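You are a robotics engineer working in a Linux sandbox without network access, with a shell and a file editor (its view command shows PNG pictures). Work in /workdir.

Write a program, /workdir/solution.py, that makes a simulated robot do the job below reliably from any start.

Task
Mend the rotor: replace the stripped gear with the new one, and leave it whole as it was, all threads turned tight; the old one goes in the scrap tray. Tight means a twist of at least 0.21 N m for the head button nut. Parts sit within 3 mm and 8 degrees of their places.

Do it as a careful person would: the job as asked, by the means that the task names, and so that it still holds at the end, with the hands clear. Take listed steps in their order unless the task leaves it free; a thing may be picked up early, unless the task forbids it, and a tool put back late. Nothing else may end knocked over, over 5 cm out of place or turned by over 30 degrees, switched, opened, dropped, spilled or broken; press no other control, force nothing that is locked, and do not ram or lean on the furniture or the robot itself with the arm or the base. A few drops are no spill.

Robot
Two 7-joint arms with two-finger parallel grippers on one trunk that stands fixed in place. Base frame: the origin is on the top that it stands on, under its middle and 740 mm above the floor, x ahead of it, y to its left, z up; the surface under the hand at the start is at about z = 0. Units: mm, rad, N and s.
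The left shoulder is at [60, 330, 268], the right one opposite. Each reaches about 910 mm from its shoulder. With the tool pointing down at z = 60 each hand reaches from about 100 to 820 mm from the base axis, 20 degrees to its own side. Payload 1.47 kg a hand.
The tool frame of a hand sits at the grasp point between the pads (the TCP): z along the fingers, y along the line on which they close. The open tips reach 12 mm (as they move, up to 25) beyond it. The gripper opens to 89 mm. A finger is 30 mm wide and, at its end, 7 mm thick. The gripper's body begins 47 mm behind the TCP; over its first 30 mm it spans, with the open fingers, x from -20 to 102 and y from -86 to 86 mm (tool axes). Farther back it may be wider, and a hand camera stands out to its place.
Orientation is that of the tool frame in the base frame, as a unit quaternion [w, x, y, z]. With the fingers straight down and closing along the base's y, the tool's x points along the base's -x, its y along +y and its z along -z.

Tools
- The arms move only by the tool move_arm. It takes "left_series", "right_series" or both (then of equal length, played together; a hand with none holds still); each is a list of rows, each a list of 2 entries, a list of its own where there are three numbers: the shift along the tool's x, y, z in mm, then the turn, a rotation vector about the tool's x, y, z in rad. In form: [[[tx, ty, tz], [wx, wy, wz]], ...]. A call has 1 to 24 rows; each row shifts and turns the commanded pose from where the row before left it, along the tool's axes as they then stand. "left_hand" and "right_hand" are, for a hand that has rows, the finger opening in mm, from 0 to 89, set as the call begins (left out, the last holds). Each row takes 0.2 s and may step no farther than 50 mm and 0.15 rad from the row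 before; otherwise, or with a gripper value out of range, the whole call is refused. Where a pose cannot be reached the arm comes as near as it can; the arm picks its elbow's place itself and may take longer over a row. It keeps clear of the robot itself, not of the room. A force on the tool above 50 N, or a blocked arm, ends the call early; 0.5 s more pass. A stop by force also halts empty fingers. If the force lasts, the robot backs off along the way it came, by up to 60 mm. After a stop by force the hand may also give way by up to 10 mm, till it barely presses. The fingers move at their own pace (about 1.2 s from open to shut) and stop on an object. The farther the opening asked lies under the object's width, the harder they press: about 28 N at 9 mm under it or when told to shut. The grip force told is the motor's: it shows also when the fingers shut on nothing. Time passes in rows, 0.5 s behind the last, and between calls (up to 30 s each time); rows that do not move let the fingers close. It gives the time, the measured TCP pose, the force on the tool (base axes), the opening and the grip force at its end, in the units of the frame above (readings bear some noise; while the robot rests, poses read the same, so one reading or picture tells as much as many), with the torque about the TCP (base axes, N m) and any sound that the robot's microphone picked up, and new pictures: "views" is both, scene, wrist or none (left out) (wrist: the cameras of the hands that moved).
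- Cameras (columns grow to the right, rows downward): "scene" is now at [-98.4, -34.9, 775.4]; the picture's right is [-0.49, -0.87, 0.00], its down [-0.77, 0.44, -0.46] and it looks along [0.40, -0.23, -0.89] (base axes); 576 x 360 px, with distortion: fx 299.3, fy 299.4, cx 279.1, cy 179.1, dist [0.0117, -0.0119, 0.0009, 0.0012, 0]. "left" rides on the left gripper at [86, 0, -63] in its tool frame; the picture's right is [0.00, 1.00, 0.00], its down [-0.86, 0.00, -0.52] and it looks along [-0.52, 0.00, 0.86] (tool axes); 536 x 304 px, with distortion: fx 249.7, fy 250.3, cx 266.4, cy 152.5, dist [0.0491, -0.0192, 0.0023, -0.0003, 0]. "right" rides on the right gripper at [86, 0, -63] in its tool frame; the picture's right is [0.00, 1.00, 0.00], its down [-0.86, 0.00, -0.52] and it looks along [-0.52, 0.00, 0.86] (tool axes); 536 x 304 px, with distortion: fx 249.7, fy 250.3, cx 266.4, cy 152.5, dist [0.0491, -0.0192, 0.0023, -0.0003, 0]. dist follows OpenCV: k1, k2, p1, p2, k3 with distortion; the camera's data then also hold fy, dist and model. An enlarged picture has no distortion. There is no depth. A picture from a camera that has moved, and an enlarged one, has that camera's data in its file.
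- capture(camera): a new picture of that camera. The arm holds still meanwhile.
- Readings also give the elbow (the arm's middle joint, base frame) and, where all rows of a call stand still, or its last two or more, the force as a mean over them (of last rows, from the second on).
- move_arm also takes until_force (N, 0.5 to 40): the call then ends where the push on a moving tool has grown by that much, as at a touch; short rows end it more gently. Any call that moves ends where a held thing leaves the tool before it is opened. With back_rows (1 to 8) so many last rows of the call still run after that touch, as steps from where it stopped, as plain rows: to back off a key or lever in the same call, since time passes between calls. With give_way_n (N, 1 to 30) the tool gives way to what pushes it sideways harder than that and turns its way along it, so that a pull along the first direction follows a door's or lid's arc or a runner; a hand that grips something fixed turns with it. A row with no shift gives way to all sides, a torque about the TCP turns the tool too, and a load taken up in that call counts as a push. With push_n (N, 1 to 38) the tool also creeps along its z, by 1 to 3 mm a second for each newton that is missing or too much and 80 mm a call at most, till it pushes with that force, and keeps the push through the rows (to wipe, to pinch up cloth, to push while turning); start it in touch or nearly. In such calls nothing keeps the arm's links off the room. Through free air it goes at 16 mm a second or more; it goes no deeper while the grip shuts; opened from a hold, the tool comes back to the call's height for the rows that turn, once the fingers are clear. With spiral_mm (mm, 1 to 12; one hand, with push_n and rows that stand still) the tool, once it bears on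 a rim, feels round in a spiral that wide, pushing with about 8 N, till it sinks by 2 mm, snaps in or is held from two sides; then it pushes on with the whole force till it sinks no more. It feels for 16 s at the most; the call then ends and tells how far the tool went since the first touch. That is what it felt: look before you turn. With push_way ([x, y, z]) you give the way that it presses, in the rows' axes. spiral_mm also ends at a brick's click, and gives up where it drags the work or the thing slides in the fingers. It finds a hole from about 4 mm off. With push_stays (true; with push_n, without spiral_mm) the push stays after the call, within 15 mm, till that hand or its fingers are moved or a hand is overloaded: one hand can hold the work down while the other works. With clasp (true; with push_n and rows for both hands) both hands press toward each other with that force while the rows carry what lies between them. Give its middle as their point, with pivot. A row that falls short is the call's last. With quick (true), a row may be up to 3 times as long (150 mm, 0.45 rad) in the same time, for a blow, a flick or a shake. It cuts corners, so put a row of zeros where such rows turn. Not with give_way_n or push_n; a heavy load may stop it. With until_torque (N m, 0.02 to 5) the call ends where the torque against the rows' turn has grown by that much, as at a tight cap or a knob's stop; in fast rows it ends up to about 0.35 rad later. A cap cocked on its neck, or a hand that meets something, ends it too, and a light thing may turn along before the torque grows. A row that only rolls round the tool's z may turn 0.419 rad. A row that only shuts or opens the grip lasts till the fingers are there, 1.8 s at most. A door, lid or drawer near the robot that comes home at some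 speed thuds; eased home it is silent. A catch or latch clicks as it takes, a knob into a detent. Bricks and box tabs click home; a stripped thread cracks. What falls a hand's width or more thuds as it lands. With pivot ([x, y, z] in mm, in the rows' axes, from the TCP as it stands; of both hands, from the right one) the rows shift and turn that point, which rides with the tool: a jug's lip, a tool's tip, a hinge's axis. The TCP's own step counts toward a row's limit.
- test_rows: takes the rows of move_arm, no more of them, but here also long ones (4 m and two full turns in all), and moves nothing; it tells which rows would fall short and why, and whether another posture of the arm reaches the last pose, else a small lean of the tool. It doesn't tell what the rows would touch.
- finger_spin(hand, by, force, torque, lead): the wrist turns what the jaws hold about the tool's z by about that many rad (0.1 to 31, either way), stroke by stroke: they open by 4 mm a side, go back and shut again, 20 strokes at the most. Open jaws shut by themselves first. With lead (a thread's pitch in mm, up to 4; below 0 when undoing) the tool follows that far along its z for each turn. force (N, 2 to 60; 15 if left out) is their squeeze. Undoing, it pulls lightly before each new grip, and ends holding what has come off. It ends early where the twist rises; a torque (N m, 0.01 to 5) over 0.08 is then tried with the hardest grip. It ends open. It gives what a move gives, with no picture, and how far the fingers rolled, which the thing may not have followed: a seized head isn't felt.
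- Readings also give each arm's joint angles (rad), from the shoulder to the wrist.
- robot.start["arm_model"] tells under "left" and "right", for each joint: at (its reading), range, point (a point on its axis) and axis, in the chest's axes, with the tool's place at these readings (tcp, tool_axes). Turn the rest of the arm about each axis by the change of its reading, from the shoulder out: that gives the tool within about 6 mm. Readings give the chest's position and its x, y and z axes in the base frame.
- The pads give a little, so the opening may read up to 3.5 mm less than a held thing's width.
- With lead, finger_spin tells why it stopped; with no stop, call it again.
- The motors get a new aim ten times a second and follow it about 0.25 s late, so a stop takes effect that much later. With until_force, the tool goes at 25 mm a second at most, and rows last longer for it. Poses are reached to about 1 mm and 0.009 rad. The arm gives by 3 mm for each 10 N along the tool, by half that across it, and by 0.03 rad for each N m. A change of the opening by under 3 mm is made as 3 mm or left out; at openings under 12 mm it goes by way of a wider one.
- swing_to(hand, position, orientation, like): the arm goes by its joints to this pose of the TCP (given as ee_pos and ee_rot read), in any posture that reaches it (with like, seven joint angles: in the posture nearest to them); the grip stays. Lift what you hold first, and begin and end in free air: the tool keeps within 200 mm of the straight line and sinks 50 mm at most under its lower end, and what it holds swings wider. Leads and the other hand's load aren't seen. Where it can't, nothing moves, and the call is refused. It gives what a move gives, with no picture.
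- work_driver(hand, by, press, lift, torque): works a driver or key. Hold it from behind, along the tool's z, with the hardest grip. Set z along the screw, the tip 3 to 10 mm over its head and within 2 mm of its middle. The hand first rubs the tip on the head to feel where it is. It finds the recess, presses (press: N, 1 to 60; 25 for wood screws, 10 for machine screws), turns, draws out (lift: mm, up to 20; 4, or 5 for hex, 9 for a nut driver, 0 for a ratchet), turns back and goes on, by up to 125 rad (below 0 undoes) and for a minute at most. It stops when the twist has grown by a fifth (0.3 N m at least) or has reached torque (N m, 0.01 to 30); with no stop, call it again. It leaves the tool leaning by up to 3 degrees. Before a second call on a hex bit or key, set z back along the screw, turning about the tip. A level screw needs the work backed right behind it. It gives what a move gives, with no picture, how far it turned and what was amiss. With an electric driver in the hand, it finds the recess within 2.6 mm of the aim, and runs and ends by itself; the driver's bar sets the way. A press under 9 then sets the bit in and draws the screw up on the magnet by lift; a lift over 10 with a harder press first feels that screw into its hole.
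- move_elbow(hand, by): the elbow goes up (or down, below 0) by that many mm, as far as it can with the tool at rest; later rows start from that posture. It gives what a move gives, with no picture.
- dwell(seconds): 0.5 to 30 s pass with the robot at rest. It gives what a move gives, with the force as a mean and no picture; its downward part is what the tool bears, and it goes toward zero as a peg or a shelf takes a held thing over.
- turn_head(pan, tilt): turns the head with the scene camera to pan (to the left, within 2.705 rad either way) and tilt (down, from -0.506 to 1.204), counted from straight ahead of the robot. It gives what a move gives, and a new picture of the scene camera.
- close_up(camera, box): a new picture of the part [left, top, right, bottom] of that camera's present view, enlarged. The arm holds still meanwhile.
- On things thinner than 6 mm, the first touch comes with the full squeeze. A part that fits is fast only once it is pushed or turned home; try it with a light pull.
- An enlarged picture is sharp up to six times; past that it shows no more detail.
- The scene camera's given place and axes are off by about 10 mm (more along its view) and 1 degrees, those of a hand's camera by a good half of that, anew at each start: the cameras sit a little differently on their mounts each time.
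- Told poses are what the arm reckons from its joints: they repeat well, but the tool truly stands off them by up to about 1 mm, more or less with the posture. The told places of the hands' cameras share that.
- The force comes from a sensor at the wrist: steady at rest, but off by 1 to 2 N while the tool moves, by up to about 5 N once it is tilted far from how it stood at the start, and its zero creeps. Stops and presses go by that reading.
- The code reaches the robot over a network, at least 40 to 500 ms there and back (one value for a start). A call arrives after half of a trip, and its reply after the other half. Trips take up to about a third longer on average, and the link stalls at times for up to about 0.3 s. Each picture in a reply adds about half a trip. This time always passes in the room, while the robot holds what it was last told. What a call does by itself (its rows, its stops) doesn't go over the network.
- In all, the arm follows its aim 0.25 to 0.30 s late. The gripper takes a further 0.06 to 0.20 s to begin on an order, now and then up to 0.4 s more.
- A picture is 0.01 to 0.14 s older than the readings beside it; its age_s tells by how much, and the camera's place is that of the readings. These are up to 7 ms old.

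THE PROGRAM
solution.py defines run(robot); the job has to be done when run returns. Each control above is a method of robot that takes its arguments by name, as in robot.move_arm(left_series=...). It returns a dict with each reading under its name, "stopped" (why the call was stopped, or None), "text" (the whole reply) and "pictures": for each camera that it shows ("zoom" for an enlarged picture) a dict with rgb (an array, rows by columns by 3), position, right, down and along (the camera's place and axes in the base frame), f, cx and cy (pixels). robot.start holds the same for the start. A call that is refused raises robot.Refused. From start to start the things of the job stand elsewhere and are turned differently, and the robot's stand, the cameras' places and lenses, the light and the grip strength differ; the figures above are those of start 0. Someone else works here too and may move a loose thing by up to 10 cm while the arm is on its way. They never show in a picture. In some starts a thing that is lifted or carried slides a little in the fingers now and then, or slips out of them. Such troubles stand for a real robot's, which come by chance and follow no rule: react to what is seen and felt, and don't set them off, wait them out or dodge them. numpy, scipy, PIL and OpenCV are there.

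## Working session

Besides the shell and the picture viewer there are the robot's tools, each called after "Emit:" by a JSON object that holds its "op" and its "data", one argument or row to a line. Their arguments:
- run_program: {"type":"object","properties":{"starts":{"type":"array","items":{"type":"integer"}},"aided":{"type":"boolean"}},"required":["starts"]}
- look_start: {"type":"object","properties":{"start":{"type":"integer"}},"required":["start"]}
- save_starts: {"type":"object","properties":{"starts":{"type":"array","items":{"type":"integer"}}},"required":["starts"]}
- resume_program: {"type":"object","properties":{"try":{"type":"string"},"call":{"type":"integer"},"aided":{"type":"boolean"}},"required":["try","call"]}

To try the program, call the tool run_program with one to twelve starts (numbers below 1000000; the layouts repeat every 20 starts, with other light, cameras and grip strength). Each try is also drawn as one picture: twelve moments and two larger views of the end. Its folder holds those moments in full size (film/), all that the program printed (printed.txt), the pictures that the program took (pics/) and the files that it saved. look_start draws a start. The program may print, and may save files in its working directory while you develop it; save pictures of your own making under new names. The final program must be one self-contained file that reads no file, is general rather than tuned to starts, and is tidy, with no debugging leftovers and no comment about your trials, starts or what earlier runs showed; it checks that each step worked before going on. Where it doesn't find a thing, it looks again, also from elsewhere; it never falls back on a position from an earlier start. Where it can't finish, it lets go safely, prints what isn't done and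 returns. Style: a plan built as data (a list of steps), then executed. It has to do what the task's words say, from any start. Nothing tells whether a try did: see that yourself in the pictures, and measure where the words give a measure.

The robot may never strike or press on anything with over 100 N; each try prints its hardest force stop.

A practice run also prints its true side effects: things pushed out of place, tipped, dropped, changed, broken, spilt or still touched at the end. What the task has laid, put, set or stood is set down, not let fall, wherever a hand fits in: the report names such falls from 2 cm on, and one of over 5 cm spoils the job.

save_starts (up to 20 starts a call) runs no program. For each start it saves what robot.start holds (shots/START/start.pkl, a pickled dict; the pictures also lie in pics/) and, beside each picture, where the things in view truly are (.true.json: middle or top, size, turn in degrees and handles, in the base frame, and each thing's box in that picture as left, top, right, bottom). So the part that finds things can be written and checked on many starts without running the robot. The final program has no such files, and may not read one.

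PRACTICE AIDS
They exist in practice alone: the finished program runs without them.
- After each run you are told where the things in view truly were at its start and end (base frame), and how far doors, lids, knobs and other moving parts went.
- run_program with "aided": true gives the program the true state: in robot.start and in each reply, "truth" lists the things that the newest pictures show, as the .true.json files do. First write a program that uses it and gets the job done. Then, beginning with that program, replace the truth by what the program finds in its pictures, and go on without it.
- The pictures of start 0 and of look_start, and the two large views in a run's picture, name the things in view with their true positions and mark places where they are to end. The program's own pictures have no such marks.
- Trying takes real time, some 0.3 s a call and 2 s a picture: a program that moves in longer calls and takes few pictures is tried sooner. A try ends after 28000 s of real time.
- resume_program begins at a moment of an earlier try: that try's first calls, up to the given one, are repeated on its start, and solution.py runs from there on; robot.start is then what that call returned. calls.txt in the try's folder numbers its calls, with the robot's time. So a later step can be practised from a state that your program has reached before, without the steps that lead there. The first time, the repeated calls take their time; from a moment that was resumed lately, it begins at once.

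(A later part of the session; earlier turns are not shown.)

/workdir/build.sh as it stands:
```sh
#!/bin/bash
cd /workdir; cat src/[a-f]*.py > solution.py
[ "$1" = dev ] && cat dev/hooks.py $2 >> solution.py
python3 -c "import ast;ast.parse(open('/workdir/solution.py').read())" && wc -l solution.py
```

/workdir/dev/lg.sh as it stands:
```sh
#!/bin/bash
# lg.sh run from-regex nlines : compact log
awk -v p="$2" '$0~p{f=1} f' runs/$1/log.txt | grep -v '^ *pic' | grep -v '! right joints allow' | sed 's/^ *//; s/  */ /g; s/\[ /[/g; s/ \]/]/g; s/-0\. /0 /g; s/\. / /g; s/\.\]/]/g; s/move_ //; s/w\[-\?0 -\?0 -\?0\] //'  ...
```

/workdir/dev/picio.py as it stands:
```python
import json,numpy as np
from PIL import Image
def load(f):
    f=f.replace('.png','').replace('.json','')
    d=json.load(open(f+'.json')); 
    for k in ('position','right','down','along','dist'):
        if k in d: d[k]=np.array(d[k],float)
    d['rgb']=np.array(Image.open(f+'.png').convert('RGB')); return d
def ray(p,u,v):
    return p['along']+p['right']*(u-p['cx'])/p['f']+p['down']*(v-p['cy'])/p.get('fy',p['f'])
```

Emit:
{"op": "run_program", "data": {
  "starts": [113,114,115,116,117,118,119,120],
  "aided": true
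}}

```text
start 113: the program ran to its end; ended at 1718 s after 976 calls; force stops 0; side effects: none; picture: runs/045_start113/film.png
truly, at the start (base frame, mm): mast stand middle [280.0, -182.0, 88.0], turned -111.0 degrees; tail drive gear middle [280.0, -182.0, 39.0], turned -111.0 degrees; new gear middle [139.0, 4.0, 18.0], turned 4.0 degrees; bearing bridge middle [292.0, -187.0, 96.0], turned -111.0 degrees; swashplate middle [291.0, -187.0, 105.0], turned -111.0 degrees; swash driver middle [280.0, -182.0, 124.0], turned -111.0 degrees; rotor hub middle [280.0, -182.0, 145.0], turned -111.0 degrees; head button nut middle [280.0, -182.0, 163.0], turned -111.0 degrees; stripped gear middle [280.0, -182.0, 54.0], turned -111.0 degrees; scrap top [320.0, -400.0, 13.0], turned -90.0 degrees; scrap tray middle [320.0, -400.0, 22.0], turned -90.0 degrees; grey kit board middle [290.0, -140.0, 11.0], turned -90.0 degrees; rotor leaflet middle [555.0, -164.0, 133.0], turned -88.0 degrees
truly, at the end (base frame, mm): mast stand middle [280.0, -183.0, 88.0], turned -111.0 degrees; tail drive gear middle [280.0, -183.0, 39.0], turned -111.0 degrees; new gear middle [139.0, 4.0, 18.0], turned 4.0 degrees; bearing bridge middle [292.0, -187.0, 96.0], turned -111.0 degrees; swashplate middle [292.0, -187.0, 105.0], turned -111.0 degrees; swash driver middle [286.0, -148.0, 100.0], turned -112.0 degrees; rotor hub middle [389.0, 57.0, 19.0], turned -90.0 degrees; head button nut middle [384.0, 166.0, 17.0], turned -16.0 degrees; stripped gear middle [280.0, -183.0, 54.0], turned -111.0 degrees; scrap top [320.0, -400.0, 13.0], turned -90.0 degrees; rotor leaflet middle [555.0, -164.0, 133.0], turned -88.0 degrees; scrap tray middle [320.0,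 -400.0, 22.0], turned -90.0 degrees; grey kit board middle [290.0, -140.0, 11.0], turned -90.0 degrees
set_aside nut: stopped in row 16 (right hand): the held thing left the tool; the commanded pose is now the measured one
inject driver carry_to [ 286. -148.  194.]
set_aside driver: INJECTED
set_aside driver: the driver is nowhere to be seen
set_aside driver: the driver is nowhere to be seen
set_aside driver: the driver is nowhere to be seen
set_aside driver: the driver is nowhere to be seen
set_aside driver: the driver is nowhere to be seen
set_aside driver: the driver is nowhere to be seen
set_aside driver: the driver is nowhere to be seen
set_aside driver: the driver is nowhere to be seen
set_aside driver: the driver is nowhere to be seen
set_aside driver: the driver is nowhere to be seen
set_aside driver: the driver is nowhere to be seen
Not done: set_aside driver; set_aside swashplate; set_aside bridge; set_aside collar; scrap old gear; mount new gear; mount collar; mount bridge; mount swashplate; mount driver; mount hub; start_thread nut; screw_down nut; tighten nut; inspect.
t 1718.3 calls 976 pics 307

start 114: the program ran to its end; ended at 1094 s after 544 calls; force stops 0; side effects: none; picture: runs/045_start114/film.png
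truly, at the start (base frame, mm): mast stand middle [293.0, -175.0, 88.0], turned -125.0 degrees; tail drive gear middle [293.0, -175.0, 39.0], turned -125.0 degrees; new gear middle [162.0, 47.0, 20.0], turned -120.0 degrees; bearing bridge middle [303.0, -183.0, 96.0], turned -125.0 degrees; swashplate middle [303.0, -182.0, 105.0], turned -125.0 degrees; swash driver middle [293.0, -175.0, 124.0], turned -125.0 degrees; rotor hub middle [293.0, -175.0, 145.0], turned -125.0 degrees; head button nut middle [293.0, -175.0, 163.0], turned -125.0 degrees; stripped gear middle [293.0, -175.0, 54.0], turned -125.0 degrees; scrap top [316.0, -391.0, 13.0], turned -90.0 degrees; scrap tray middle [316.0, -391.0, 22.0], turned -90.0 degrees; grey kit board middle [285.0, -131.0, 11.0], turned -90.0 degrees; rotor leaflet middle [556.0, -161.0, 133.0], turned -90.0 degrees
truly, at the end (base frame, mm): mast stand middle [293.0, -175.0, 88.0], turned -125.0 degrees; tail drive gear middle [293.0, -175.0, 39.0], turned -125.0 degrees; new gear middle [166.0, 55.0, 20.0], turned -119.0 degrees; shaft collar middle [293.0, -176.0, 72.0], turned -125.0 degrees; bearing bridge middle [303.0, -182.0, 96.0], turned -125.0 degrees; swashplate middle [303.0, -182.0, 105.0], turned -125.0 degrees; swash driver middle [293.0, -175.0, 124.0], turned -125.0 degrees; rotor hub middle [293.0, -175.0, 145.0], turned -125.0 degrees; head button nut middle [134.0, -18.0, 13.0], turned -41.0 degrees; stripped gear middle [293.0, -175.0, 54.0], turned -125.0 degrees; scrap top [316.0, -391.0, 13.0], turned -90.0 degrees; grey kit board middle [285.0, -131.0, 11.0], turned -90.0 degrees
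inject nut carry_to [ 294. -166.  194.]
set_aside nut: INJECTED
set_aside nut: the fingers did not get down to the nut
set_aside nut: the fingers did not get down to the nut on its back
set_aside nut: the fingers did not get down to the nut
set_aside nut: the nut is no longer where it was
set_aside nut: the nut on its back is no longer where it was
set_aside nut: the fingers did not get down to the nut
set_aside nut: the fingers did not get down to the nut
set_aside nut: the fingers did not get down to the nut
set_aside nut: the nut is no longer where it was
set_aside nut: the fingers did not get down to the nut
set_aside nut: the fingers did not get down to the nut on its back
Not done: set_aside nut; set_aside hub; set_aside driver; set_aside swashplate; set_aside bridge; set_aside collar; scrap old gear; mount new gear; mount collar; mount bridge; mount swashplate; mount driver; mount hub; start_thread nut; screw_down nut; tighten nut; inspect.
t 1094.2 calls 544 pics 142

start 115: the program ran to its end; ended at 941 s after 545 calls; force stops 0; side effects: none; picture: runs/045_start115/film.png
truly, at the start (base frame, mm): mast stand middle [265.0, -186.0, 88.0], turned -79.0 degrees; tail drive gear middle [265.0, -186.0, 39.0], turned -79.0 degrees; new gear middle [155.0, 25.0, 20.0], turned -13.0 degrees; bearing bridge middle [278.0, -183.0, 96.0], turned -79.0 degrees; swashplate middle [277.0, -183.0, 105.0], turned -79.0 degrees; swash driver middle [265.0, -186.0, 124.0], turned -79.0 degrees; rotor hub middle [265.0, -186.0, 145.0], turned -79.0 degrees; head button nut middle [265.0, -186.0, 163.0], turned -79.0 degrees; stripped gear middle [265.0, -186.0, 54.0], turned -79.0 degrees; scrap top [320.0, -400.0, 13.0], turned -90.0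 degrees; rotor leaflet middle [556.0, -108.0, 133.0], turned -91.0 degrees; grey kit board middle [290.0, -140.0, 11.0], turned -90.0 degrees; scrap tray middle [320.0, -400.0, 22.0], turned -90.0 degrees
truly, at the end (base frame, mm): mast stand middle [265.0, -186.0, 88.0], turned -79.0 degrees; tail drive gear middle [265.0, -186.0, 39.0], turned -79.0 degrees; new gear middle [265.0, -186.0, 54.0], turned -19.0 degrees; bearing bridge middle [277.0, -183.0, 96.0], turned -79.0 degrees; swashplate middle [277.0, -183.0, 105.0], turned -79.0 degrees; swash driver middle [265.0, -186.0, 124.0], turned -79.0 degrees; rotor hub middle [266.0, -186.0, 145.0], turned -79.0 degrees; head button nut middle [265.0, -186.0, 163.0], turned 88.0 degrees; stripped gear middle [321.0, -399.0, 24.0], turned -135.0 degrees; scrap top [320.0, -400.0, 13.0], turned -90.0 degrees; scrap tray middle [320.0, -400.0, 22.0], turned -90.0 degrees; grey kit board middle [290.0, -140.0, 11.0], turned -90.0 degrees; rotor leaflet middle [556.0, -108.0, 133.0], turned -91.0 degrees
inject nut carry_to [316. -25.  71.]
set_aside nut: INJECTED
start_thread nut: stopped in row 5 (right hand): the held thing left the tool; the commanded pose is now the measured one
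The nut is tight at 0.31 N m.
The rotor is mended.
t 940.7 calls 545 pics 117

start 116: the program ran to its end; ended at 1066 s after 621 calls; force stops 0; side effects: none; picture: runs/045_start116/film.png
truly, at the start (base frame, mm): mast stand middle [265.0, -180.0, 88.0], turned -116.0 degrees; tail drive gear middle [265.0, -180.0, 39.0], turned -116.0 degrees; new gear middle [158.0, 93.0, 20.0], turned 73.0 degrees; bearing bridge middle [276.0, -186.0, 96.0], turned -116.0 degrees; swashplate middle [275.0, -186.0, 105.0], turned -116.0 degrees; swash driver middle [265.0, -180.0, 124.0], turned -116.0 degrees; rotor hub middle [265.0, -180.0, 145.0], turned -116.0 degrees; head button nut middle [265.0, -180.0, 163.0], turned -116.0 degrees; stripped gear middle [265.0, -180.0, 54.0], turned -116.0 degrees; rotor leaflet middle [554.0, -208.0, 133.0], turned -90.0 degrees; scrap tray middle [320.0, -400.0, 22.0], turned -90.0 degrees; grey kit board middle [290.0, -140.0, 11.0], turned -90.0 degrees
truly, at the end (base frame, mm): mast stand middle [265.0, -181.0, 88.0], turned -116.0 degrees; tail drive gear middle [265.0, -181.0, 39.0], turned -122.0 degrees; new gear middle [265.0, -181.0, 54.0], turned 4.0 degrees; bearing bridge middle [276.0, -186.0, 96.0], turned -117.0 degrees; swashplate middle [276.0, -186.0, 105.0], turned -117.0 degrees; swash driver middle [264.0, -181.0, 124.0], turned -117.0 degrees; rotor hub middle [265.0, -181.0, 145.0], turned -117.0 degrees; head button nut middle [265.0, -181.0, 163.0], turned -17.0 degrees; stripped gear middle [320.0, -400.0, 24.0], turned -135.0 degrees; scrap top [320.0, -400.0, 13.0], turned -90.0 degrees; scrap tray middle [320.0, -400.0, 22.0], turned -90.0 degrees; rotor leaflet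 middle [554.0, -208.0, 133.0], turned -90.0 degrees; grey kit board middle [290.0, -140.0, 11.0], turned -90.0 degrees
inject hub carry_to [308. -79. 194.]
set_aside hub: INJECTED
inject new gear carry_to [168.  65.  50.]
mount new gear: INJECTED
inject new gear carry_to [173.  50.  51.]
mount new gear: INJECTED
The nut is tight at 0.32 N m.
The rotor is mended.
t 1066.4 calls 621 pics 135

start 117: the program ran to its end; ended at 2611 s after 1594 calls; force stops 0; side effects: none; picture: runs/045_start117/film.png
truly, at the start (base frame, mm): mast stand middle [247.0, -186.0, 88.0], turned -108.0 degrees; tail drive gear middle [247.0, -186.0, 39.0], turned -107.0 degrees; new gear middle [173.0, 76.0, 20.0], turned -121.0 degrees; bearing bridge middle [259.0, -189.0, 96.0], turned -107.0 degrees; swashplate middle [259.0, -189.0, 105.0], turned -107.0 degrees; swash driver middle [247.0, -186.0, 124.0], turned -107.0 degrees; rotor hub middle [247.0, -186.0, 145.0], turned -107.0 degrees; head button nut middle [247.0, -186.0, 163.0], turned -108.0 degrees; stripped gear middle [247.0, -186.0, 54.0], turned -107.0 degrees; scrap top [311.0, -389.0, 13.0], turned -89.0 degrees; scrap tray middle [311.0, -389.0, 22.0], turned -89.0 degrees; rotor leaflet middle [548.0, -217.0, 133.0], turned -91.0 degrees; grey kit board middle [276.0, -129.0, 11.0], turned -89.0 degrees
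truly, at the end (base frame, mm): mast stand middle [245.0, -186.0, 88.0], turned -106.0 degrees; tail drive gear middle [246.0, -185.0, 39.0], turned -109.0 degrees; new gear middle [172.0, 76.0, 20.0], turned -121.0 degrees; shaft collar middle [267.0, -143.0, 56.0], turned 61.0 degrees; bearing bridge middle [372.0, -200.0, 26.0], turned -105.0 degrees; swashplate middle [379.0, -61.0, 21.0], turned -30.0 degrees; swash driver middle [318.0, 32.0, 16.0], turned -120.0 degrees; rotor hub middle [383.0, 62.0, 19.0], turned -90.0 degrees; head button nut middle [374.0, 169.0, 17.0], turned 120.0 degrees; stripped gear middle [246.0, -186.0, 54.0], turned -109.0 degrees; scrap top [311.0, -389.0, 13.0], turned -89.0 degrees; scrap tray middle [311.0, -389.0, 22.0], turned -89.0 degrees; rotor leaflet middle [548.0, -217.0, 133.0], turned -91.0 degrees; grey kit board middle [276.0, -130.0, 11.0], turned -89.0 degrees
inject nut carry_to [ 267. -127.  194.]
set_aside nut: INJECTED
inject driver carry_to [ 246. -185.  187.]
set_aside driver: INJECTED
inject collar carry_to [ 249. -179.  195.]
set_aside collar: INJECTED
set_aside collar: the fingers did not find the collar
set_aside collar: the collar cannot be made out
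set_aside collar: the collar cannot be made out
set_aside collar: the collar cannot be made out
set_aside collar: the collar cannot be made out
set_aside collar: the collar cannot be made out
set_aside collar: the collar cannot be made out
set_aside collar: the collar cannot be made out
set_aside collar: the collar cannot be made out
set_aside collar: the collar cannot be made out
set_aside collar: the collar cannot be made out
Not done: set_aside collar; scrap old gear; mount new gear; mount collar; mount bridge; mount swashplate; mount driver; mount hub; start_thread nut; screw_down nut; tighten nut; inspect.
t 2611.2 calls 1594 pics 610

start 118: the program ran to its end; ended at 1762 s after 898 calls; force stops 0; side effects: none; picture: runs/045_start118/film.png
truly, at the start (base frame, mm): mast stand middle [308.0, -146.0, 88.0], turned -79.0 degrees; tail drive gear middle [308.0, -146.0, 39.0], turned -79.0 degrees; new gear middle [274.0, 154.0, 20.0], turned -19.0 degrees; bearing bridge middle [320.0, -143.0, 96.0], turned -79.0 degrees; swashplate middle [320.0, -143.0, 105.0], turned -79.0 degrees; swash driver middle [308.0, -146.0, 124.0], turned -79.0 degrees; rotor hub middle [308.0, -146.0, 145.0], turned -79.0 degrees; head button nut middle [308.0, -146.0, 163.0], turned -79.0 degrees; stripped gear middle [308.0, -146.0, 54.0], turned -79.0 degrees; scrap top [320.0, -350.0, 13.0], turned -90.0 degrees; rotor leaflet middle [558.0, -45.0, 133.0], turned -93.0 degrees; grey kit board middle [290.0, -90.0, 11.0], turned -90.0 degrees; scrap tray middle [320.0, -350.0, 22.0], turned -90.0 degrees
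truly, at the end (base frame, mm): mast stand middle [308.0, -146.0, 88.0], turned -79.0 degrees; tail drive gear middle [308.0, -146.0, 39.0], turned -79.0 degrees; new gear middle [308.0, -146.0, 54.0], turned -79.0 degrees; bearing bridge middle [320.0, -144.0, 75.0], turned 101.0 degrees; swashplate middle [320.0, -144.0, 104.0], turned -77.0 degrees; swash driver middle [308.0, -146.0, 123.0], turned -79.0 degrees; rotor hub middle [308.0, -146.0, 145.0], turned -79.0 degrees; head button nut middle [308.0, -146.0, 163.0], turned 36.0 degrees; stripped gear middle [320.0, -351.0, 24.0], turned -135.0 degrees; scrap top [320.0, -350.0, 13.0], turned -90.0 degrees; scrap tray middle [320.0, -350.0, 22.0], turned -90.0 degrees; grey kit board middle [290.0, -90.0, 11.0], turned -90.0 degrees; rotor leaflet middle [558.0, -45.0, 133.0], turned -93.0 degrees; field tray middle [95.0, 580.0, 15.0], turned 0.0 degrees
inject swashplate carry_to [312. -96. 194.]
set_aside swashplate: INJECTED
inject swashplate on its back carry_to [174. -71.  79.]
set_aside swashplate: INJECTED
mount bridge: stopped in row 2 (right hand): the held thing left the tool; the commanded pose is now the measured one
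inject bridge carry_to [261. -63. 132.]
mount bridge: INJECTED
mount bridge: stopped in row 9 (right hand): the held thing left the tool; the commanded pose is now the measured one
mount bridge: the bridge touched down too early
inject bridge carry_to [282. 168.  29.]
mount bridge: INJECTED
mount bridge: the bridge does not go down to its seat
inject bridge recover [ 311. -147.  203.]
mount bridge: INJECTED
The nut is tight at 0.30 N m.
The rotor is mended.
t 1761.4 calls 898 pics 203

start 119: the program ran to its end; ended at 1355 s after 767 calls; force stops 0; side effects: none; picture: runs/045_start119/film.png
truly, at the start (base frame, mm): mast stand middle [311.0, -185.0, 88.0], turned -64.0 degrees; tail drive gear middle [311.0, -185.0, 39.0], turned -64.0 degrees; new gear middle [147.0, 20.0, 20.0], turned -4.0 degrees; bearing bridge middle [322.0, -180.0, 96.0], turned -64.0 degrees; swashplate middle [322.0, -180.0, 105.0], turned -64.0 degrees; swash driver middle [311.0, -185.0, 124.0], turned -64.0 degrees; rotor hub middle [311.0, -185.0, 145.0], turned -64.0 degrees; head button nut middle [311.0, -185.0, 163.0], turned -64.0 degrees; stripped gear middle [311.0, -185.0, 54.0], turned -64.0 degrees; scrap top [312.0, -428.0, 13.0], turned -90.0 degrees; scrap tray middle [312.0, -428.0, 22.0], turned -90.0 degrees; rotor leaflet middle [546.0, -146.0, 133.0], turned -89.0 degrees; grey kit board middle [282.0, -168.0, 11.0], turned -90.0 degrees
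truly, at the end (base frame, mm): mast stand middle [311.0, -186.0, 88.0], turned -64.0 degrees; tail drive gear middle [311.0, -186.0, 39.0], turned -64.0 degrees; new gear middle [311.0, -186.0, 54.0], turned -5.0 degrees; bearing bridge middle [322.0, -180.0, 96.0], turned -64.0 degrees; swashplate middle [439.0, -47.0, 15.0], turned -143.0 degrees; swash driver middle [336.0, 109.0, 16.0], turned -180.0 degrees; rotor hub middle [384.0, 55.0, 19.0], turned -90.0 degrees; head button nut middle [379.0, 164.0, 17.0], turned -1.0 degrees; stripped gear middle [313.0, -428.0, 24.0], turned -135.0 degrees; scrap top [312.0, -428.0, 13.0], turned -90.0 degrees; rotor leaflet middle [546.0, -146.0, 133.0], turned -89.0 degrees; grey kit board middle [282.0, -168.0, 11.0], turned -90.0 degrees; field tray middle [95.0, 530.0, 15.0], turned 0.0 degrees
set_aside swashplate: the swashplate has slipped from the fingers
inject collar carry_to [ 281. -120.  163.]
set_aside collar: INJECTED
inject swashplate carry_to [ 316. -127.  194.]
mount swashplate: INJECTED
mount swashplate: the swashplate is nowhere to be seen
mount swashplate: the swashplate is nowhere to be seen
mount swashplate: the swashplate is nowhere to be seen
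mount swashplate: the swashplate is nowhere to be seen
mount swashplate: the swashplate is nowhere to be seen
mount swashplate: the swashplate is nowhere to be seen
mount swashplate: the swashplate is nowhere to be seen
mount swashplate: the swashplate is nowhere to be seen
mount swashplate: the swashplate is nowhere to be seen
mount swashplate: the swashplate is nowhere to be seen
mount swashplate: the swashplate is nowhere to be seen
Not done: mount swashplate; mount driver; mount hub; start_thread nut; screw_down nut; tighten nut; inspect.
t 1355.2 calls 767 pics 268

start 120: the program ran to its end; ended at 1686 s after 801 calls; force stops 0; side effects: none; picture: runs/045_start120/film.png
truly, at the start (base frame, mm): mast stand middle [282.0, -247.0, 88.0], turned -72.0 degrees; tail drive gear middle [282.0, -247.0, 39.0], turned -72.0 degrees; new gear middle [198.0, -52.0, 20.0], turned -43.0 degrees; bearing bridge middle [294.0, -243.0, 96.0], turned -72.0 degrees; swashplate middle [294.0, -244.0, 105.0], turned -72.0 degrees; swash driver middle [282.0, -247.0, 124.0], turned -72.0 degrees; rotor hub middle [282.0, -247.0, 145.0], turned -72.0 degrees; head button nut middle [282.0, -247.0, 163.0], turned -72.0 degrees; stripped gear middle [282.0, -247.0, 54.0], turned -72.0 degrees; scrap top [317.0, -430.0, 13.0], turned -90.0 degrees; rotor leaflet middle [553.0, -145.0, 133.0], turned -93.0 degrees; scrap tray middle [317.0, -430.0, 22.0], turned -90.0 degrees; grey kit board middle [287.0, -169.0, 11.0], turned -90.0 degrees
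truly, at the end (base frame, mm): mast stand middle [282.0, -247.0, 88.0], turned -71.0 degrees; tail drive gear middle [282.0, -247.0, 39.0], turned -71.0 degrees; new gear middle [282.0, -247.0, 54.0], turned -72.0 degrees; bearing bridge middle [294.0, -243.0, 96.0], turned -71.0 degrees; swashplate middle [293.0, -243.0, 105.0], turned -71.0 degrees; swash driver middle [282.0, -247.0, 124.0], turned -72.0 degrees; rotor hub middle [282.0, -247.0, 145.0], turned -72.0 degrees; head button nut middle [282.0, -247.0, 163.0], turned 54.0 degrees; stripped gear middle [316.0, -427.0, 24.0], turned -134.0 degrees; scrap top [317.0, -429.0, 13.0], turned -90.0 degrees; scrap tray middle [317.0, -429.0, 22.0], turned -90.0 degrees; grey kit board middle [287.0, -169.0, 11.0], turned -90.0 degrees; rotor leaflet middle [553.0, -145.0, 133.0], turned -93.0 degrees
inject nut carry_to [ 309. -133.  184.]
set_aside nut: INJECTED
inject driver carry_to [320. -16.  51.]
set_aside driver: INJECTED
set_aside driver: the driver is no longer where it was
inject swashplate carry_to [275.  -0.  50.]
mount swashplate: INJECTED
inject driver carry_to [314. -56.  50.]
mount driver: INJECTED
inject nut carry_to [360.  85.  51.]
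start_thread nut: INJECTED
The nut is tight at 0.31 N m.
The rotor is mended.
t 1686.0 calls 801 pics 179
```

```bash
cd /workdir && cat dev/vis.py dev/offl.py dev/mkres.py; grep -n "INJECT\|RAISED\|< identify\|< find_on_mast\|< check_hold\|< sits_right\|< locate bridge" runs/045_start118/log.txt | sed 's/  */ /g' | cut -c1-220 | sed -n 1,200p | awk '/INJECT.*bridge|bridge/' | head -70
```

```text
import sys,glob,pickle,json
sys.path.insert(0,'/workdir/dev')
DIMS={}
def D(k,v): return DIMS.setdefault(k,v)
import os
if os.path.exists('/workdir/dev/dims.json'): DIMS.update(json.load(open('/workdir/dev/dims.json')))
PIXOFF=0.0
for _f in sorted(glob.glob('/workdir/src/[a-d]_*.py')): exec(compile(open(_f).read(),_f,'exec'))
from PIL import Image
from picio import load
NAMES={'head button nut':'nut','rotor hub':'hub','swash driver':'driver','swashplate':'swashplate','bearing bridge':'bridge','shaft collar':'collar','stripped gear':'old gear','new gear':'new gear','scrap tray':'tray','mast stand':'stand'}
OFFY={'bridge':12.5,'swashplate':12}
def true_things(ts):
    ts=ts['things'] if isinstance(ts,dict) else ts; out={}
    for t in ts:
        if t['name'] in NAMES:
            n=NAMES[t['name']]; out[n]=upright(*t['centre'][:2],t['foot_top_z'][0],np.radians(t['yaw']))@frame((0,-OFFY.get(n,0),0))
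    return out
def tool_of(d):
    cam=frame(d['position']); cam[:3,:3]=Rotation.from_matrix(np.array([d['right'],d['down'],d['along']]).T).as_matrix()
    m=frame((86,0,-63)); m[:3,:3]=Rotation.from_matrix(np.array([[0,1,0],[-.856,0,-.517],[-.517,0,.856]]).T).as_matrix()
    return cam@inverse(m)
def pic_png(f,lens,gap=89):
    d=load(f)
    if 'dist' in d:
        K=np.array([[d['f'],0,d['cx']],[0,d['fy'],d['cy']],[0,0,1]]); K2=K.copy(); K2[1,1]=d['f']; d['rgb']=cv2.undistort(d['rgb'],K,d['dist'],None,K2)
    return Picture(d,tool_of(d),gap,lens)
def pic_pkl(f,lens):
    d=pickle.load(open(f,'rb')); p=Picture(d,tool_of(d),d['rep'].get('right_finger_gap',{'nut':(46,32),'hub':(40,24),'driver':(46,31),'swashp':(56,44),'bridge':(46,30),'collar':(36,21),'stripped':(42,28),'new':(42,26)}.get(f.split('/s_')[1].split('_')[0],(89,89) if 'cal' in f else (42,42))['held' in f]),lens); p.truth=true_things(d['rep']['truth']); return p
def draw(p,solids,pose,others=(),k=2,crop=True,full=False):
    im=cv2.resize(np.clip(p.rgb,0,255).astype(np.uint8),None,fx=k,fy=k,interpolation=cv2.INTER_CUBIC)
    if full:
        for s,T in [(s,pose) for s in solids]+p.hand():
            h=cv2.convexHull(((p.project(carry(T,s.points))+.5)*k-.5).clip(-9000,9000).round().astype(np.int32)); cv2.polylines(im,[h],True,(255,0,255),1)
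    pts,n,c=outline(p,solids,pose,list(others)); px=p.project(carry(pose,pts))
    if len(px):
      m=find_borders(p,px,n,c,4)
      for q,mm in zip(px,m): cv2.circle(im,tuple(((q+.5)*k-.5).round().astype(int).tolist()),1,(0,255,0) if abs(mm)<1.5 else (255,255,0) if mm==mm else (255,0,255),-1)
      if crop:
        a=p.project(carry(pose,np.concatenate([s.points for s in solids]))); lo=np.maximum(a.min(0)-12,0)*k; hi=(a.max(0)+12)*k; im=im[int(lo[1]):int(hi[1]),int(lo[0]):int(hi[0])]
    return im
def sheet(ims,f='/tmp/m.png',W=1500):
    x=y=h=0; P=[]
    for im in ims:
        if x+im.shape[1]>W: x=0;y+=h;h=0
        P.append((x,y,im)); x+=im.shape[1]+2; h=max(h,im.shape[0]+2)
    M=Image.new('RGB',(W,y+h))
    for x,y,im in P: M.paste(Image.fromarray(im),(x,y))
    M.save(f)
def rotor_solids():
    return SHAPES['stand']+[s.moved(upright(0,0,SEATS[n])) for n in SEATS if n!='new gear' for s in SHAPES[n]]
def show(T): return np.r_[T[:3,3],np.degrees(yaw_of(T)),np.degrees(lean_of(T))].round(1)
np.set_printoptions(suppress=True,linewidth=200)
def P(run,n):
    d=pickle.load(open(f'/workdir/runs/{run}/p{n:03d}.pkl','rb')); return mkP(d)
def mkP(d):
    lens=Lens(); lens.mount=d['mount']; lens.gains=d['gains']
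    p=Picture.__new__(Picture); p.lens=lens; p.tool=d['tool']; p.gap=d['gap']; p.rgb=d['rgb'].astype(np.float32); p.focal=d['focal']; p.centre=d['centre']; p.size=np.array(p.rgb.shape[1::-1]); p.told=d['told']; p.shades={}; p.load=[]
    p.truth=d['truth']; p.label=d['label']; p.state=d['state']; p.call=d['call']; p.raw=d['raw']; p.fresh=d['fresh']
    return p
def allP(run):
    out=[]
    for f in sorted(glob.glob(f'/workdir/runs/{run}/p[0-9]*.pkl')):
        p=mkP(pickle.load(open(f,'rb'))); p.n=int(f[-7:-4]); p.run=run; out.append(p)
    return out
def tag(im,t):
    im=np.ascontiguousarray(np.clip(im,0,255).astype(np.uint8)); cv2.putText(im,str(t),(3,12),0,0.42,(255,255,0),1); return im
"""offline: redo make_out on saved close views of identify"""
import sys,time; sys.path.insert(0,'/workdir/dev')
from vis import *
for _f in sorted(glob.glob('/workdir/src/[ef]*.py')): exec(compile(open(_f).read(),_f,'exec'))
def bench(p,name):
    b=Handler.__new__(Handler); b.missing={}
    for k,v in p.state.items(): setattr(b,k,v.copy() if isinstance(v,dict) else v)
    return b
def cases(run):
    L=open(f'/workdir/runs/{run}/log.txt').read().split('\n'); name=None; out=[]; pics=[]; rough=None
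    import re
    for l in L:
        m=re.match(r' *> identify (.*)',l)
        if m: name=m.group(1).strip(); first=True
        m=re.match(r' *pic (\d+)',l)
        if m: pics.append(int(m.group(1)))
        m=re.match(r' *> spot (.*?) \[ *1 +9 .*\] \(\[(.*)\],50\)',l)
        if m and m.group(1)==name: out.append((name,pics[-3:],np.array(m.group(2).split(),float),first)); first=False
    return out
def centre(lie,pose):
    pts=carry(pose,corners(SHAPES[lie])); return (pts.min(0)+pts.max(0))/2
if __name__=='__main__':
    for run in sys.argv[1:]:
        k=0
        for name,ns,rough,first in cases(run):
            k=0 if first else k+1
            if k>1: continue
            ps=[P(run,n) for n in ns]; b=bench(ps[-1],name); t=time.time()
            r=b.make_out([name,*LIES.get(name,[])],frame(rough),ps); T=ps[-1].raw.get(name)
            print(run,ns[0],name,'true',T and (T['centre'],T['yaw'],T['tilt']),'->',r and (r[0],(centre(*r)-T['centre']).round() if T else '',show(r[1])[3:]),'%.0fs'%(time.time()-t),flush=True)
"""mkres.py RUN PIC 'python lines using job' : dev build that goes on from the state saved beside a picture"""
import sys,pickle,base64,subprocess
run,pic,body=sys.argv[1],int(sys.argv[2]),sys.argv[3]
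d=pickle.load(open(f'/workdir/runs/{run}/p{pic:03d}.pkl','rb'))
blob=base64.b64encode(pickle.dumps({k:d[k] for k in('state','mount','gains')})).decode()
open('/workdir/dev/x_res.py','w').write(f'''
import base64 as _b64
def _run(robot):
    robot.start={{**robot.start,**robot.move_arm(right_series=[[[0,0,0],[0,0,0]]],views='wrist')}}
    d=_pk.loads(_b64.b64decode("{blob}")); job=Job(robot); _S.job=job
    for k,v in d['state'].items(): setattr(job,k,v)
    job.eye.lens.mount=d['mount']; job.eye.lens.gains=d['gains']; job.clutter=np.zeros(GRID.shape[:2],bool)
'''+''.join('    '+l+'\n' for l in body.split('\n')))
subprocess.run(['/workdir/build.sh','dev','dev/x_res.py'])
978: < check_hold True held bridge [ 228.3 -3.8 51.6 -119.7 0.5] err [ 1.1 -0.1 -0.4] 0.3
1415: < identify bridge [ 228.6 -4.4 9. -119.4 0. ] err [ 0.4 -0.6 0. ] 0.6 T0
1507: INJECT ('bridge', 'mount') carry_to [ 260.5 -63. 131.8 -102.8 0.1]
1575: < identify bridge [218.4 -21.5 18. 70.1 24.8] err [25.1 -9.7 29. ] -179.9 T157
1742: < identify bridge [233.2 -33.7 17.6 35.7 24.4] err [ 16.5 -21.8 28.6] 179.7 T156
1844: < check_hold True held bridge [288.3 165. 52.3 -29.8 0.2] err [-12.9 -22.8 25.3] -179.8
1848: RAISED Trouble('the bridge touched down too early')
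1849: RAISED Trouble('the bridge touched down too early')
1850: RAISED Trouble('the bridge touched down too early')
1915: < check_hold False held bridge [282.7 170.7 51.7 149.5 0.2] err [14. 22.5 -0.3] 179.5
2002: INJECT ('bridge', 'mount') carry_to [282.5 167.9 29. -32.3 0.2]
2074: < identify bridge [281.1 148. 19.1 150.2 31.3] err [13.4 22.9 30.1] -179.8 T157
2188: < check_hold False held bridge [ 308.6 -146.4 212.2 -78.7 0.2] err [28.9 5. 20.2] 0.3
2296: RAISED Trouble('the bridge does not go down to its seat')
2297: RAISED Trouble('the bridge does not go down to its seat')
2309: INJECT ('bridge', 'recover') recover [ 311.2 -147.3 203. -83.3 3.4]
2411: < check_hold True held bridge [ 308.6 -146.2 213.1 -78.5 0.2] err [-23.6 -4.6 26.1] -179.5
```

```bash
cd /workdir && for r in 113 114 117 119; do echo == $r; grep -n "INJECT \|< identify\|RAISED" runs/045_start$r/log.txt | sed 's/  */ /g' | uniq -f1 | cut -c1-200 | head -14; done; dev/lg.sh 045_start119 "INJECT .'swashplate" 70 170
```

```text
== 113
145: RAISED Trouble('stopped in row 16 (right hand): the held thing left the tool; the commanded pose is now the measured one')
244: < identify nut [327.6 -18.1 9. -79.9 0. ] err [-0.4 -1.1 0. ] 0.0 T0
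410: INJECT ('driver', 'set_aside') carry_to [ 285.9 -148.1 194.3 -111.5 0.2]
417: RAISED Trouble('INJECTED')
943: RAISED Trouble('the driver is nowhere to be seen')
== 114
143: INJECT ('nut', 'set_aside') carry_to [ 294. -165.8 193.7 -34. 0.5]
149: RAISED Trouble('INJECTED')
260: < identify nut [135. -18.7 0. -42.2 0. ] err [ 1. -0.7 5. ] -0.0 T152
330: RAISED Trouble('the fingers did not get down to the nut')
439: < identify nut on its back [137.8 -17.7 4.9 7.4 28.8] true [134.0, -18.0, 13.0] -41.0 tilt 152 T152
512: RAISED Trouble('the fingers did not get down to the nut on its back')
618: < identify nut [134.9 -18.7 0. -41.9 0. ] err [ 0.9 -0.7 5. ] -0.0 T152
688: RAISED Trouble('the fingers did not get down to the nut')
797: < identify nut [134.9 -19. 0. -42.5 0. ] err [ 0.9 -1. 5. ] 0.0 T152
858: RAISED Trouble('the nut is no longer where it was')
961: < identify nut on its back [137.7 -17.7 4.7 7.5 28.7] true [134.0, -18.0, 13.0] -41.0 tilt 152 T152
1032: RAISED Trouble('the nut on its back is no longer where it was')
1129: < identify nut [134.8 -18.9 0. -41.7 0. ] err [ 0.8 -0.9 5. ] -0.0 T152
1201: RAISED Trouble('the fingers did not get down to the nut')
== 117
147: INJECT ('nut', 'set_aside') carry_to [ 267.3 -127.5 194.5 -42.6 0.2]
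155: RAISED Trouble('INJECTED')
255: < identify nut [439.9 44.3 0. -52.4 0. ] err [-1.1 1.3 0. ] -0.0 T0
421: INJECT ('driver', 'set_aside') carry_to [ 246.4 -185. 186.7 -107.1 0. ]
427: RAISED Trouble('INJECTED')
636: INJECT ('collar', 'set_aside') carry_to [ 249.1 -179.2 195. -103. 0.4]
643: RAISED Trouble('INJECTED')
742: < identify collar [ 265.8 -141.6 49.7 -93.8 1.7] err [-0.2 0.4 0.7] 0.0 T178
960: RAISED Trouble('the fingers did not find the collar')
1090: < identify collar [ 267.4 -143.5 49.9 -92.6 6.9] err [ 0.4 -0.5 0.9] -0.0 T178
1313: RAISED Trouble('the collar cannot be made out')
1419: < identify collar [ 267.3 -143.9 49.5 -93.2 3.8] err [ 0.3 -0.9 0.5] -0.0 T178
1644: RAISED Trouble('the collar cannot be made out')
1773: < identify collar [ 267.1 -143.3 49.7 -91.3 4. ] err [ 0.1 -0.3 0.7] -0.0 T178
== 119
272: RAISED Trouble('the swashplate has slipped from the fingers')
446: INJECT ('collar', 'set_aside') carry_to [ 280.7 -119.7 162.9 -60. 0.3]
453: RAISED Trouble('INJECTED')
542: < identify collar [289.1 -56.1 9. -57.4 0. ] err [-0.9 -0.1 0. ] -0.0 T0
1071: INJECT ('swashplate', 'mount') carry_to [ 315.5 -126.6 193.5 -56.5 0.3]
1079: RAISED Trouble('INJECTED')
1295: RAISED Trouble('the swashplate is nowhere to be seen')
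INJECT ('swashplate', 'mount') carry_to [315.5 -126.6 193.5 -56.5 0.3]
#340 t673.1 n2 d[-12.5 16.1 -0.8] w[0 0 0.04] {'right_hand': 49.9} p[314.0,-146.2,224.4] F[0.0,0.1,0.2] Mz0.01 gap49.9/0.1 q[0.4,-0.6,0.2,2.6,0.1,1.1,-0.0] 
! heard: thud
~ swashplate [409.5 -78.5 -9 17] tilt 56
DRIFT swashplate [115.2 -10.6 203.6] tilt 56 yaw 76
#341 t674.5 n1 d[0 0 0] {'right_hand': 32.9} p[313.9,-146.1,224.4] F[0.0,0.1,0.2] Mz0.01 gap33.1/0.1 q[0.4,-0.6,0.2,2.6,0.1,1.1,-0.0] 
~ swashplate [431.8 -37.4 -20 -143] tilt 124
DRIFT swashplate [155.9 -35 214.3] tilt 124 yaw -84
RAISED Trouble('INJECTED')
RAISED Trouble('INJECTED')
RAISED Trouble('INJECTED')
RAISED Trouble('INJECTED')
> recover swashplate
#342 t676.1 n4 d[0 0 0] p[314.0,-146.1,224.4] F[0.0,0.0,0.1] Mz0.01 gap33.1/0.0 q[0.4,-0.6,0.2,2.6,0.1,1.1,-0.0] 
DRIFT swashplate [155.8 -35 214.3] tilt 124 yaw -84
#343 t677.1 n1 d[0.1 0.1 -15.6] p[314.6,-146.6,240.5] F[0.0,0.1,0.1] Mz0.02 gap33.1/0.2 q[0.4,-0.6,0.2,2.5,0.1,1.2,-0.0] 
> find_on_mast swashplate
#344 t679.5 n8 d[24.2 57 -25.5] w[-0.03 0.06 1.01] p[343.8,-202.6,267.4] F[0.2,-0.2,0.0] Mz0.01 gap33.1/0.1 q[0.1,-0.6,0.3,2.5,0.1,1.2,0.8] 
#345 t679.5 close_up 
#346 t681.1 n1 d[0 0 0] {'hand': 'right','by': 200} p[344.0,-202.9,267.2] F[-0.1,-0.1,0.1] Mz0.03 gap33.1/0.0 q[0.3,-0.6,0.1,2.5,0.0,1.2,0.9] 
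! right hand out of reach, approached as far as the arm can: row 1
#347 t684.9 n15 d[-3.3 -52.3 -0.2] w[0.15 0 -1.99] p[313.0,-148.4,266.9] F[-0.1,-0.2,0.2] Mz0.01 gap33.1/0.0 q[0.8,-0.6,-0.2,2.5,-0.1,1.2,-0.8] 
#348 t684.9 close_up 
fit 6s/2p agree 0.00 d[0 0 0] -> [310.8 -185.8 92.7 -63.9 0]
< find_on_mast False 
> identify swashplate
#349 t686.8 n1 d[0 0 0] {'hand': 'right','by': 200} p[313.1,-148.6,266.9] F[-0.1,-0.2,0.1] Mz0.01 gap33.1/0.1 q[0.8,-0.6,-0.2,2.5,-0.1,1.2,-0.8] 
! right hand out of reach, approached as far as the arm can: row 1
#350 t690.1 n13 d[44 42.2 -34.2] w[-0.21 0.12 1.58] p[377.4,-151.1,307.2] F[0.2,0.3,0.0] Mz0.0 gap33.1/0.0 q[0.4,-0.5,0.1,2.3,-0.1,1.2,0.6] 
#351 t690.1 close_up 
> spot swashplate
> spot swashplate on its side
fit 4s/1p agree 0.19 d[2.6 -2.8 0.1] w[0 0 -0.3] -> [449.3 -66 9.1 77.6 0]
fit 4s/1p agree 0.15 d[5 -3 0.2] w[0 0 -0.6] -> [445.8 -62.2 9.2 122.4 0]
fit 4s/1p agree 0.19 d[-0.1 3 -0] -> [445.5 -71 9 168 0]
fit 4s/1p agree 0.17 d[0 -3.9 0] w[0 0 -0.8] -> [443.8 -64.7 9 -147.9 0]
fit 4s/1p agree 0.10 d[-2.8 -5.8 0.1] w[0 0 0.9] -> [440.9 -64.1 9.1 -101.2 0]
fit 4s/1p agree 0.16 d[-7 1.7 0.2] w[0 0 0.8] -> [443.6 -61.2 9.2 -56.3 0]
fit 4s/1p agree 0.13 d[-2.1 5 0.2] w[0 0 1] -> [445 -62.7 9.2 -11.1 0]
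fit 4s/1p agree 0.23 d[-0.2 -1.4 -0] w[0 0 -0.5] -> [446.6 -69.3 9 32.4 0]
fit 4s/1p agree 0.20 d[0 -1.3 -0.4] w[3.1 0 0.2] -> [447.3 -70.4 8.6 32.6 3.1]
fit 4s/1p agree 0.20 d[0.1 -0.3 0] w[0.1 0.2 0.6] -> [447.6 -70.6 8.6 33.2 3.2]
fit 4s/1p agree 0.23 d[-0.1 -0.3 0.1] w[-0.7 -0.2 0.3] -> [447.7 -70.9 8.7 33.5 2.5]
fit 4s/1p agree 0.27 d[-0.2 -0.3 -0] w[-6.3 -0.8 0] -> [445.8 -70.8 8.9 168 6.3]
fit 4s/1p agree 0.25 d[0.3 -0.5 0.1] w[-1.8 0.4 -0.3] -> [445.6 -70.2 9.1 167.6 8.1]
fit 4s/1p agree 0.30 d[0 -0.1 0.1] w[-0.1 0 -0] -> [445.7 -70.1 9.2 167.6 8.1]
> spot swashplate on its back
fit 4s/1p agree 0.29 d[-1.1 0.9 -0.4] w[0 0 0.8] -> [432.9 -59.1 8.6 0.8 0]
fit 4s/1p agree 0.27 d[-0.4 0.6 -0.8] w[1.5 1 -0.2] -> [432.5 -58.6 7.7 0.6 1.8]
fit 4s/1p agree 0.31 d[-0.4 0.5 -0.7] w[1.3 1.2 -0.2] -> [432.1 -58 7.1 0.5 3.5]
fit 4s/1p agree 0.32 d[0 0.4 -0.7] w[0.7 -0.1 -0.4] -> [432 -57.6 6.5 0.1 4.1]
#352 t694.5 n11 d[-4.5 -74.6 -0.9] w[0.27 0 -1.37] p[329.6,-85.6,307.7] F[0.3,0.1,0.1] Mz0.05 gap33.1/0.0 q[0.9,-0.5,-0.2,2.3,0.0,1.2,-0.6] 
#353 t694.5 close_up 
> spot swashplate
> spot swashplate on its side
fit 4s/1p agree 0.21 d[1.7 -2.1 -0.1] w[0 0 2.5] -> [443.9 -54 8.9 99.9 0]
fit 4s/1p agree 0.13 d[-2.2 -0.7 0.1] w[0 0 5.6] -> [430.3 -37.9 9.1 171.2 0]
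fit 4s/1p agree 0.18 d[1.8 1.6 -0.1] w[0 0 2.1] -> [439.6 -56.1 8.9 144.5 0]
fit 4s/1p agree 0.18 d[0 6.7 0.1] w[0 0 5.2] -> [442.8 -62.6 9.1 -167.4 0]
fit 4s/1p agree 0.17 d[2.9 -2.7 -0.1] w[0 0 3.4] -> [438 -56.7 8.9 -124.2 0]
fit 4s/1p agree 0.25 d[-2 -3.9 -0] w[0 0 -0.7] -> [437.8 -54.6 9 -83.3 0]
fit 4s/1p agree 0.17 d[-1.4 1.5 -0] w[0 0 0.5] -> [441.8 -53.9 9 -37.1 0]
fit 4s/1p agree 0.18 d[-1.6 -0.3 -0] w[0 0 -2.5] -> [440.5 -56.5 9 4.9 0]
fit 4s/1p agree 0.24 d[-3.1 -4.3 -0] w[0 0 1.6] -> [443.6 -61.1 9 54 0]
fit 4s/1p agree 0.26 d[0 -0.1 -0.1] w[-0.2 0.3 -1.5] -> [437.8 -54.6 8.8 -84.8 0.3]
fit 4s/1p agree 0.29 d[-0.1 -1.1 -0.2] w[-1.7 0 0.2] -> [436.7 -54.6 8.6 -84.6 1.9]
fit 4s/1p agree 0.30 d[0.1 -0.2 -0.2] w[-0.3 0.5 -1] -> [436.5 -54.6 8.5 -85.6 2.4]
fit 4s/1p agree 0.21 d[-0.1 0 -0.3] w[1.7 0.2 0.2] -> [443.5 -61.2 8.6 54.3 1.7]
fit 4s/1p agree 0.26 d[-0.1 0.1 -0.4] w[0.5 0.2 0] -> [443.4 -61.2 8.3 54.3 2.2]
fit 4s/1p agree 0.24 d[0 0.3 -0.5] w[0.7 -0.1 0.1] -> [443.1 -60.9 7.8 54.4 2.9]
```

```bash
cd /workdir && sed -n '742,962p' runs/045_start117/log.txt | grep -v "fit \|spot" | sed 's/^ *//; s/  */ /g' | cut -c1-190 | tail -32; sed -n '260,331p' runs/045_start114/log.txt | grep -v "fit \|spot" | sed 's/^ *//; s/  */ /g' | cut -c1-190 | tail -14; cat dev/x_tip.py; for r in 113:943 114:260 117:742 119:1295; do head -${r#*:} runs/045_start${r%:*}/log.txt | grep -n "pic \|> identify" | tail -22 | sed 's/.*: *//' | tr '\n' ' '; echo; done
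```

```text
#303 t609.4 close_up 
pic 75
#304 t613.3 move_ n13 d[ -2.9 -52.2 -0.6] w[ 0.33 0. -1.67] p[240.0,-112.6,278.3] F[0.2,-0.6,0.0] Mz-0.05 gap10.1/0.1 q[1.4,-0.8,-0.5,2.5,-0.2,1.3,-1.2] 
#305 t614.3 move_ n1 d[-0. -0.2 0. ] w[ 0. -0. -0.] p[239.9,-112.6,278.4] F[0.3,-0.7,0.1] Mz-0.04 gap10.1/0.0 q[1.4,-0.8,-0.5,2.5,-0.2,1.3,-1.2] 
#306 t614.3 close_up 
pic 76
> settled collar [ 265.6 -141.9 49.9 -94. 0. ]
< settled [ 264.5 -143.2 51.8 -92.9 13.7] 
< locate [ 264.5 -143.2 51.8 -92.9 13.7] err [-1.5 -1.2 2.8] 0.0
> best_grasp collar
#307 t614.3 test_rows 
< best_grasp ([ 264.5 -143.2 51.8 25.7 13.7],G21,[ 265.9 -131.8 86.8 125.1 139.4],35.0) 
#308 t617.5 move_ n1 d[0 0 0] w[0 0 0] {'hand': 'right','by': 200} p[239.0,-112.7,278.5] F[0.3,-0.8,0.4] Mz-0.04 gap10.1/0.1 q[1.0,-0.7,-0.2,2.5,0.1,1.3,-1.5] 
! right hand out of reach, approached as far as the arm can: row 1
#309 t620.2 move_ n9 d[-25. 22.1 39.7] w[ 0.28 -0.84 0.25] {'right_hand': 35.0} p[274.1,-127.2,240.8] F[-0.8,-0.9,1.4] Mz0.14 gap34.8/0.0 q[0.9,-0.2,0.2,2.2,-0.4,1.6,-0.9] 
#310 t621.6 move_ n3 d[68.1 22.3 83.8] w[ 0. -0. 0.] {'right_hand': 35.0} p[272.8,-128.4,129.8] F[-0.7,-1.3,1.4] Mz0.13 gap34.8/0.0 q[0.9,0.0,0.2,2.4,-0.4,1.4,-0.8] 
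#311 t622.6 move_ n1 d[-0. 0.4 0. ] w[-0. -0. -0.] p[273.3,-128.0,130.3] F[-0.5,-1.2,1.4] Mz0.11 gap34.8/0.0 q[0.9,-0.0,0.2,2.4,-0.4,1.4,-0.8] 
> still_there collar
#312 t622.6 close_up 
pic 77
< still_there True [ 264.5 -143.2 51.8 -92.9 13.7] err [-1.5 -1.2 2.8] 0.0
> reach_down collar [ 265.9 -131.8 86.8 125.1 139.4]
#313 t625.8 move_ n1 d[27.9 0. 34.1] w[ 0. -0. 0.] {'until_force': 5} p[265.4,-131.9,87.1] F[-0.5,-0.8,1.5] Mz0.11 gap34.8/0.0 q[0.9,0.1,0.2,2.4,-0.5,1.2,-0.7] 
> still_there collar
#314 t625.8 close_up 
pic 78
< still_there True [ 264.5 -143.2 51.8 -92.9 13.7] err [-1.5 -1.2 2.8] 0.0
#315 t628.5 move_ n1 d[0. 0. 0.] w[0. 0. 0.] {'right_hand': 10.0} p[269.5,-129.0,88.9] F[8.8,3.2,2.8] Mz0.09 gap12.5/15.7 q[0.9,0.1,0.2,2.4,-0.5,1.2,-0.7] 
~ stand [ 246. -186. 9. -106.] tilt 0; collar [ 268. -143. 49. 59.] tilt 174
RAISED Trouble('the fingers did not find the collar')
RAISED Trouble('the fingers did not find the collar')
RAISED Trouble('the fingers did not find the collar')
< best_grasp ([ 134.6 -18.5 0. -159.8 0. ],G32x,[138.1 -17.2 32.7 20.2 152. ],40.0) 
#117 t257.6 move_ n1 d[0 0 0] w[0 0 0] {'hand': 'right','by': 200} p[108.5,13.1,235.6] F[-0.4,-0.2,0.0] Mz-0.02 gap20.3/0.2 q[1.7,-0.6,-0.3,2.5,-0.0,1.0,-0.8] 
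! right hand out of reach, approached as far as the arm can: row 1
#118 t262.4 move_ n19 d[-19.9 30.3 -4.9] w[ 0.28 -0.68 1.83] {'right_hand': 40.0} p[138.1,-16.5,239.8] F[-0.4,0.0,-0.3] Mz0.02 gap40.6/0.0 q[1.3,-0.2,-0.2,2.2,0.3,1.5,0.7] 
#119 t264.1 move_ n4 d[ 76.2 -0. 143.3] w[-0. -0. -0.] {'right_hand': 40.0} p[138.4,-16.7,77.3] F[-0.3,-0.3,-0.1] Mz-0.01 gap40.6/0.1 q[1.2,0.1,-0.1,2.5,0.4,1.0,0.5] 
> still_there nut
#120 t264.1 close_up 
pic 21
< still_there True [134.6 -18.5 0. -39.8 0. ] err [ 0.6 -0.5 5. ] -0.0
> reach_down nut [138.1 -17.2 32.7 20.2 152. ]
#121 t267.7 move_ n2 d[21.1 0. 39.7] w[ 0. 0. -0.] {'until_force': 5} p[138.4,-16.5,37.2] F[-0.4,0.1,0.7] Mz0.0 gap40.6/0.0 q[1.3,0.2,-0.2,2.5,0.5,0.9,0.4] STOP stopped in row 2 (right hand)
~ new gear [ 164. 50. 9. -119.] tilt 0
RAISED Trouble('the fingers did not get down to the nut')
RAISED Trouble('the fingers did not get down to the nut')

# ---- dev experiment: tumble each part on purpose, then stand it up
def _lie(j,name): return next(k for k in [name,*LIES.get(name,[])] if k in j.loose)
def tumble(j,name):
    fw={'nut':(Grasp(32,4.8,dip=32),[(0,90,0),(0,-90,0)]),'driver':(Grasp(31,4.8,dip=32),[(0,90,0),(0,-90,0)]),'collar':(Grasp(21,4.8,dip=32),[(0,90,0),(0,-90,0)]),
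        'hub':(Grasp(18,6,lean=15,along=33),[(70,0,0),(-70,0,0)]),'swashplate':(Grasp(44,5,90,dip=32),[(90,0,0),(-90,0,0)])}
    old=GRASPS[name]; GRASPS[name]=[fw[name][0]]+[Grasp(old[0].width,4,fw[name][0].width==44 and 90,proper=False)]; TIPS[name]=fw[name][1]
    try: j.take_properly(name); j.tilt_hold(); j.leave()
    finally: GRASPS[name]=old; del TIPS[name]
    j.identify(name); lie=_lie(j,name); print(name,'1:',lie,_S.raw[name]['tilt'])
    if lie.endswith('side'):
        TIPS[lie]=[(50,0,0)]
        try: j.take_properly(lie); j.tilt_hold(); j.leave()
        finally: TIPS[lie]=[(-50,0,0)]
        j.identify(name); print(name,'2:',_lie(j,name),_S.raw[name]['tilt'])
    j.stand_up(name); print(name,'end:',_lie(j,name),_S.raw[name]['tilt'])
def _tumble(j,name):
    try: tumble(j,name)
    except Trouble as e:
        print('tumble',name,e); j.recover(name)
        if j.held: j.set_aside(j.held)
Job.tumble=_tumble
PLAN[:]=PLAN[:6]+[('tumble','driver'),PLAN[6],('tumble','swashplate'),PLAN[7],PLAN[8],('tumble','collar'),('tumble','nut')]+PLAN[9:]
TRIES=3
pic 32 pic 33 pic 34 pic 35 pic 36 pic 37 pic 38 pic 39 pic 40 pic 41 pic 42 pic 43 pic 44 pic 45 pic 46 pic 47 pic 48 pic 49 pic 50 pic 51 pic 52 pic 53 
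pic 1 pic 2 pic 3 pic 4 pic 5 pic 6 pic 7 pic 8 pic 9 > identify nut pic 10 pic 11 pic 12 pic 13 pic 14 
pic 26 pic 27 pic 28 pic 29 pic 30 pic 31 pic 32 pic 33 pic 34 pic 35 pic 36 pic 37 pic 38 pic 39 pic 40 pic 41 pic 42 > identify collar pic 43 pic 44 pic 45 pic 46 
pic 75 pic 76 pic 77 pic 78 > identify swashplate pic 79 pic 80 pic 81 pic 82 pic 83 pic 84 pic 85 pic 86 pic 87 pic 88 pic 89 pic 90 pic 91 pic 92 pic 93 pic 94 pic 95 
```

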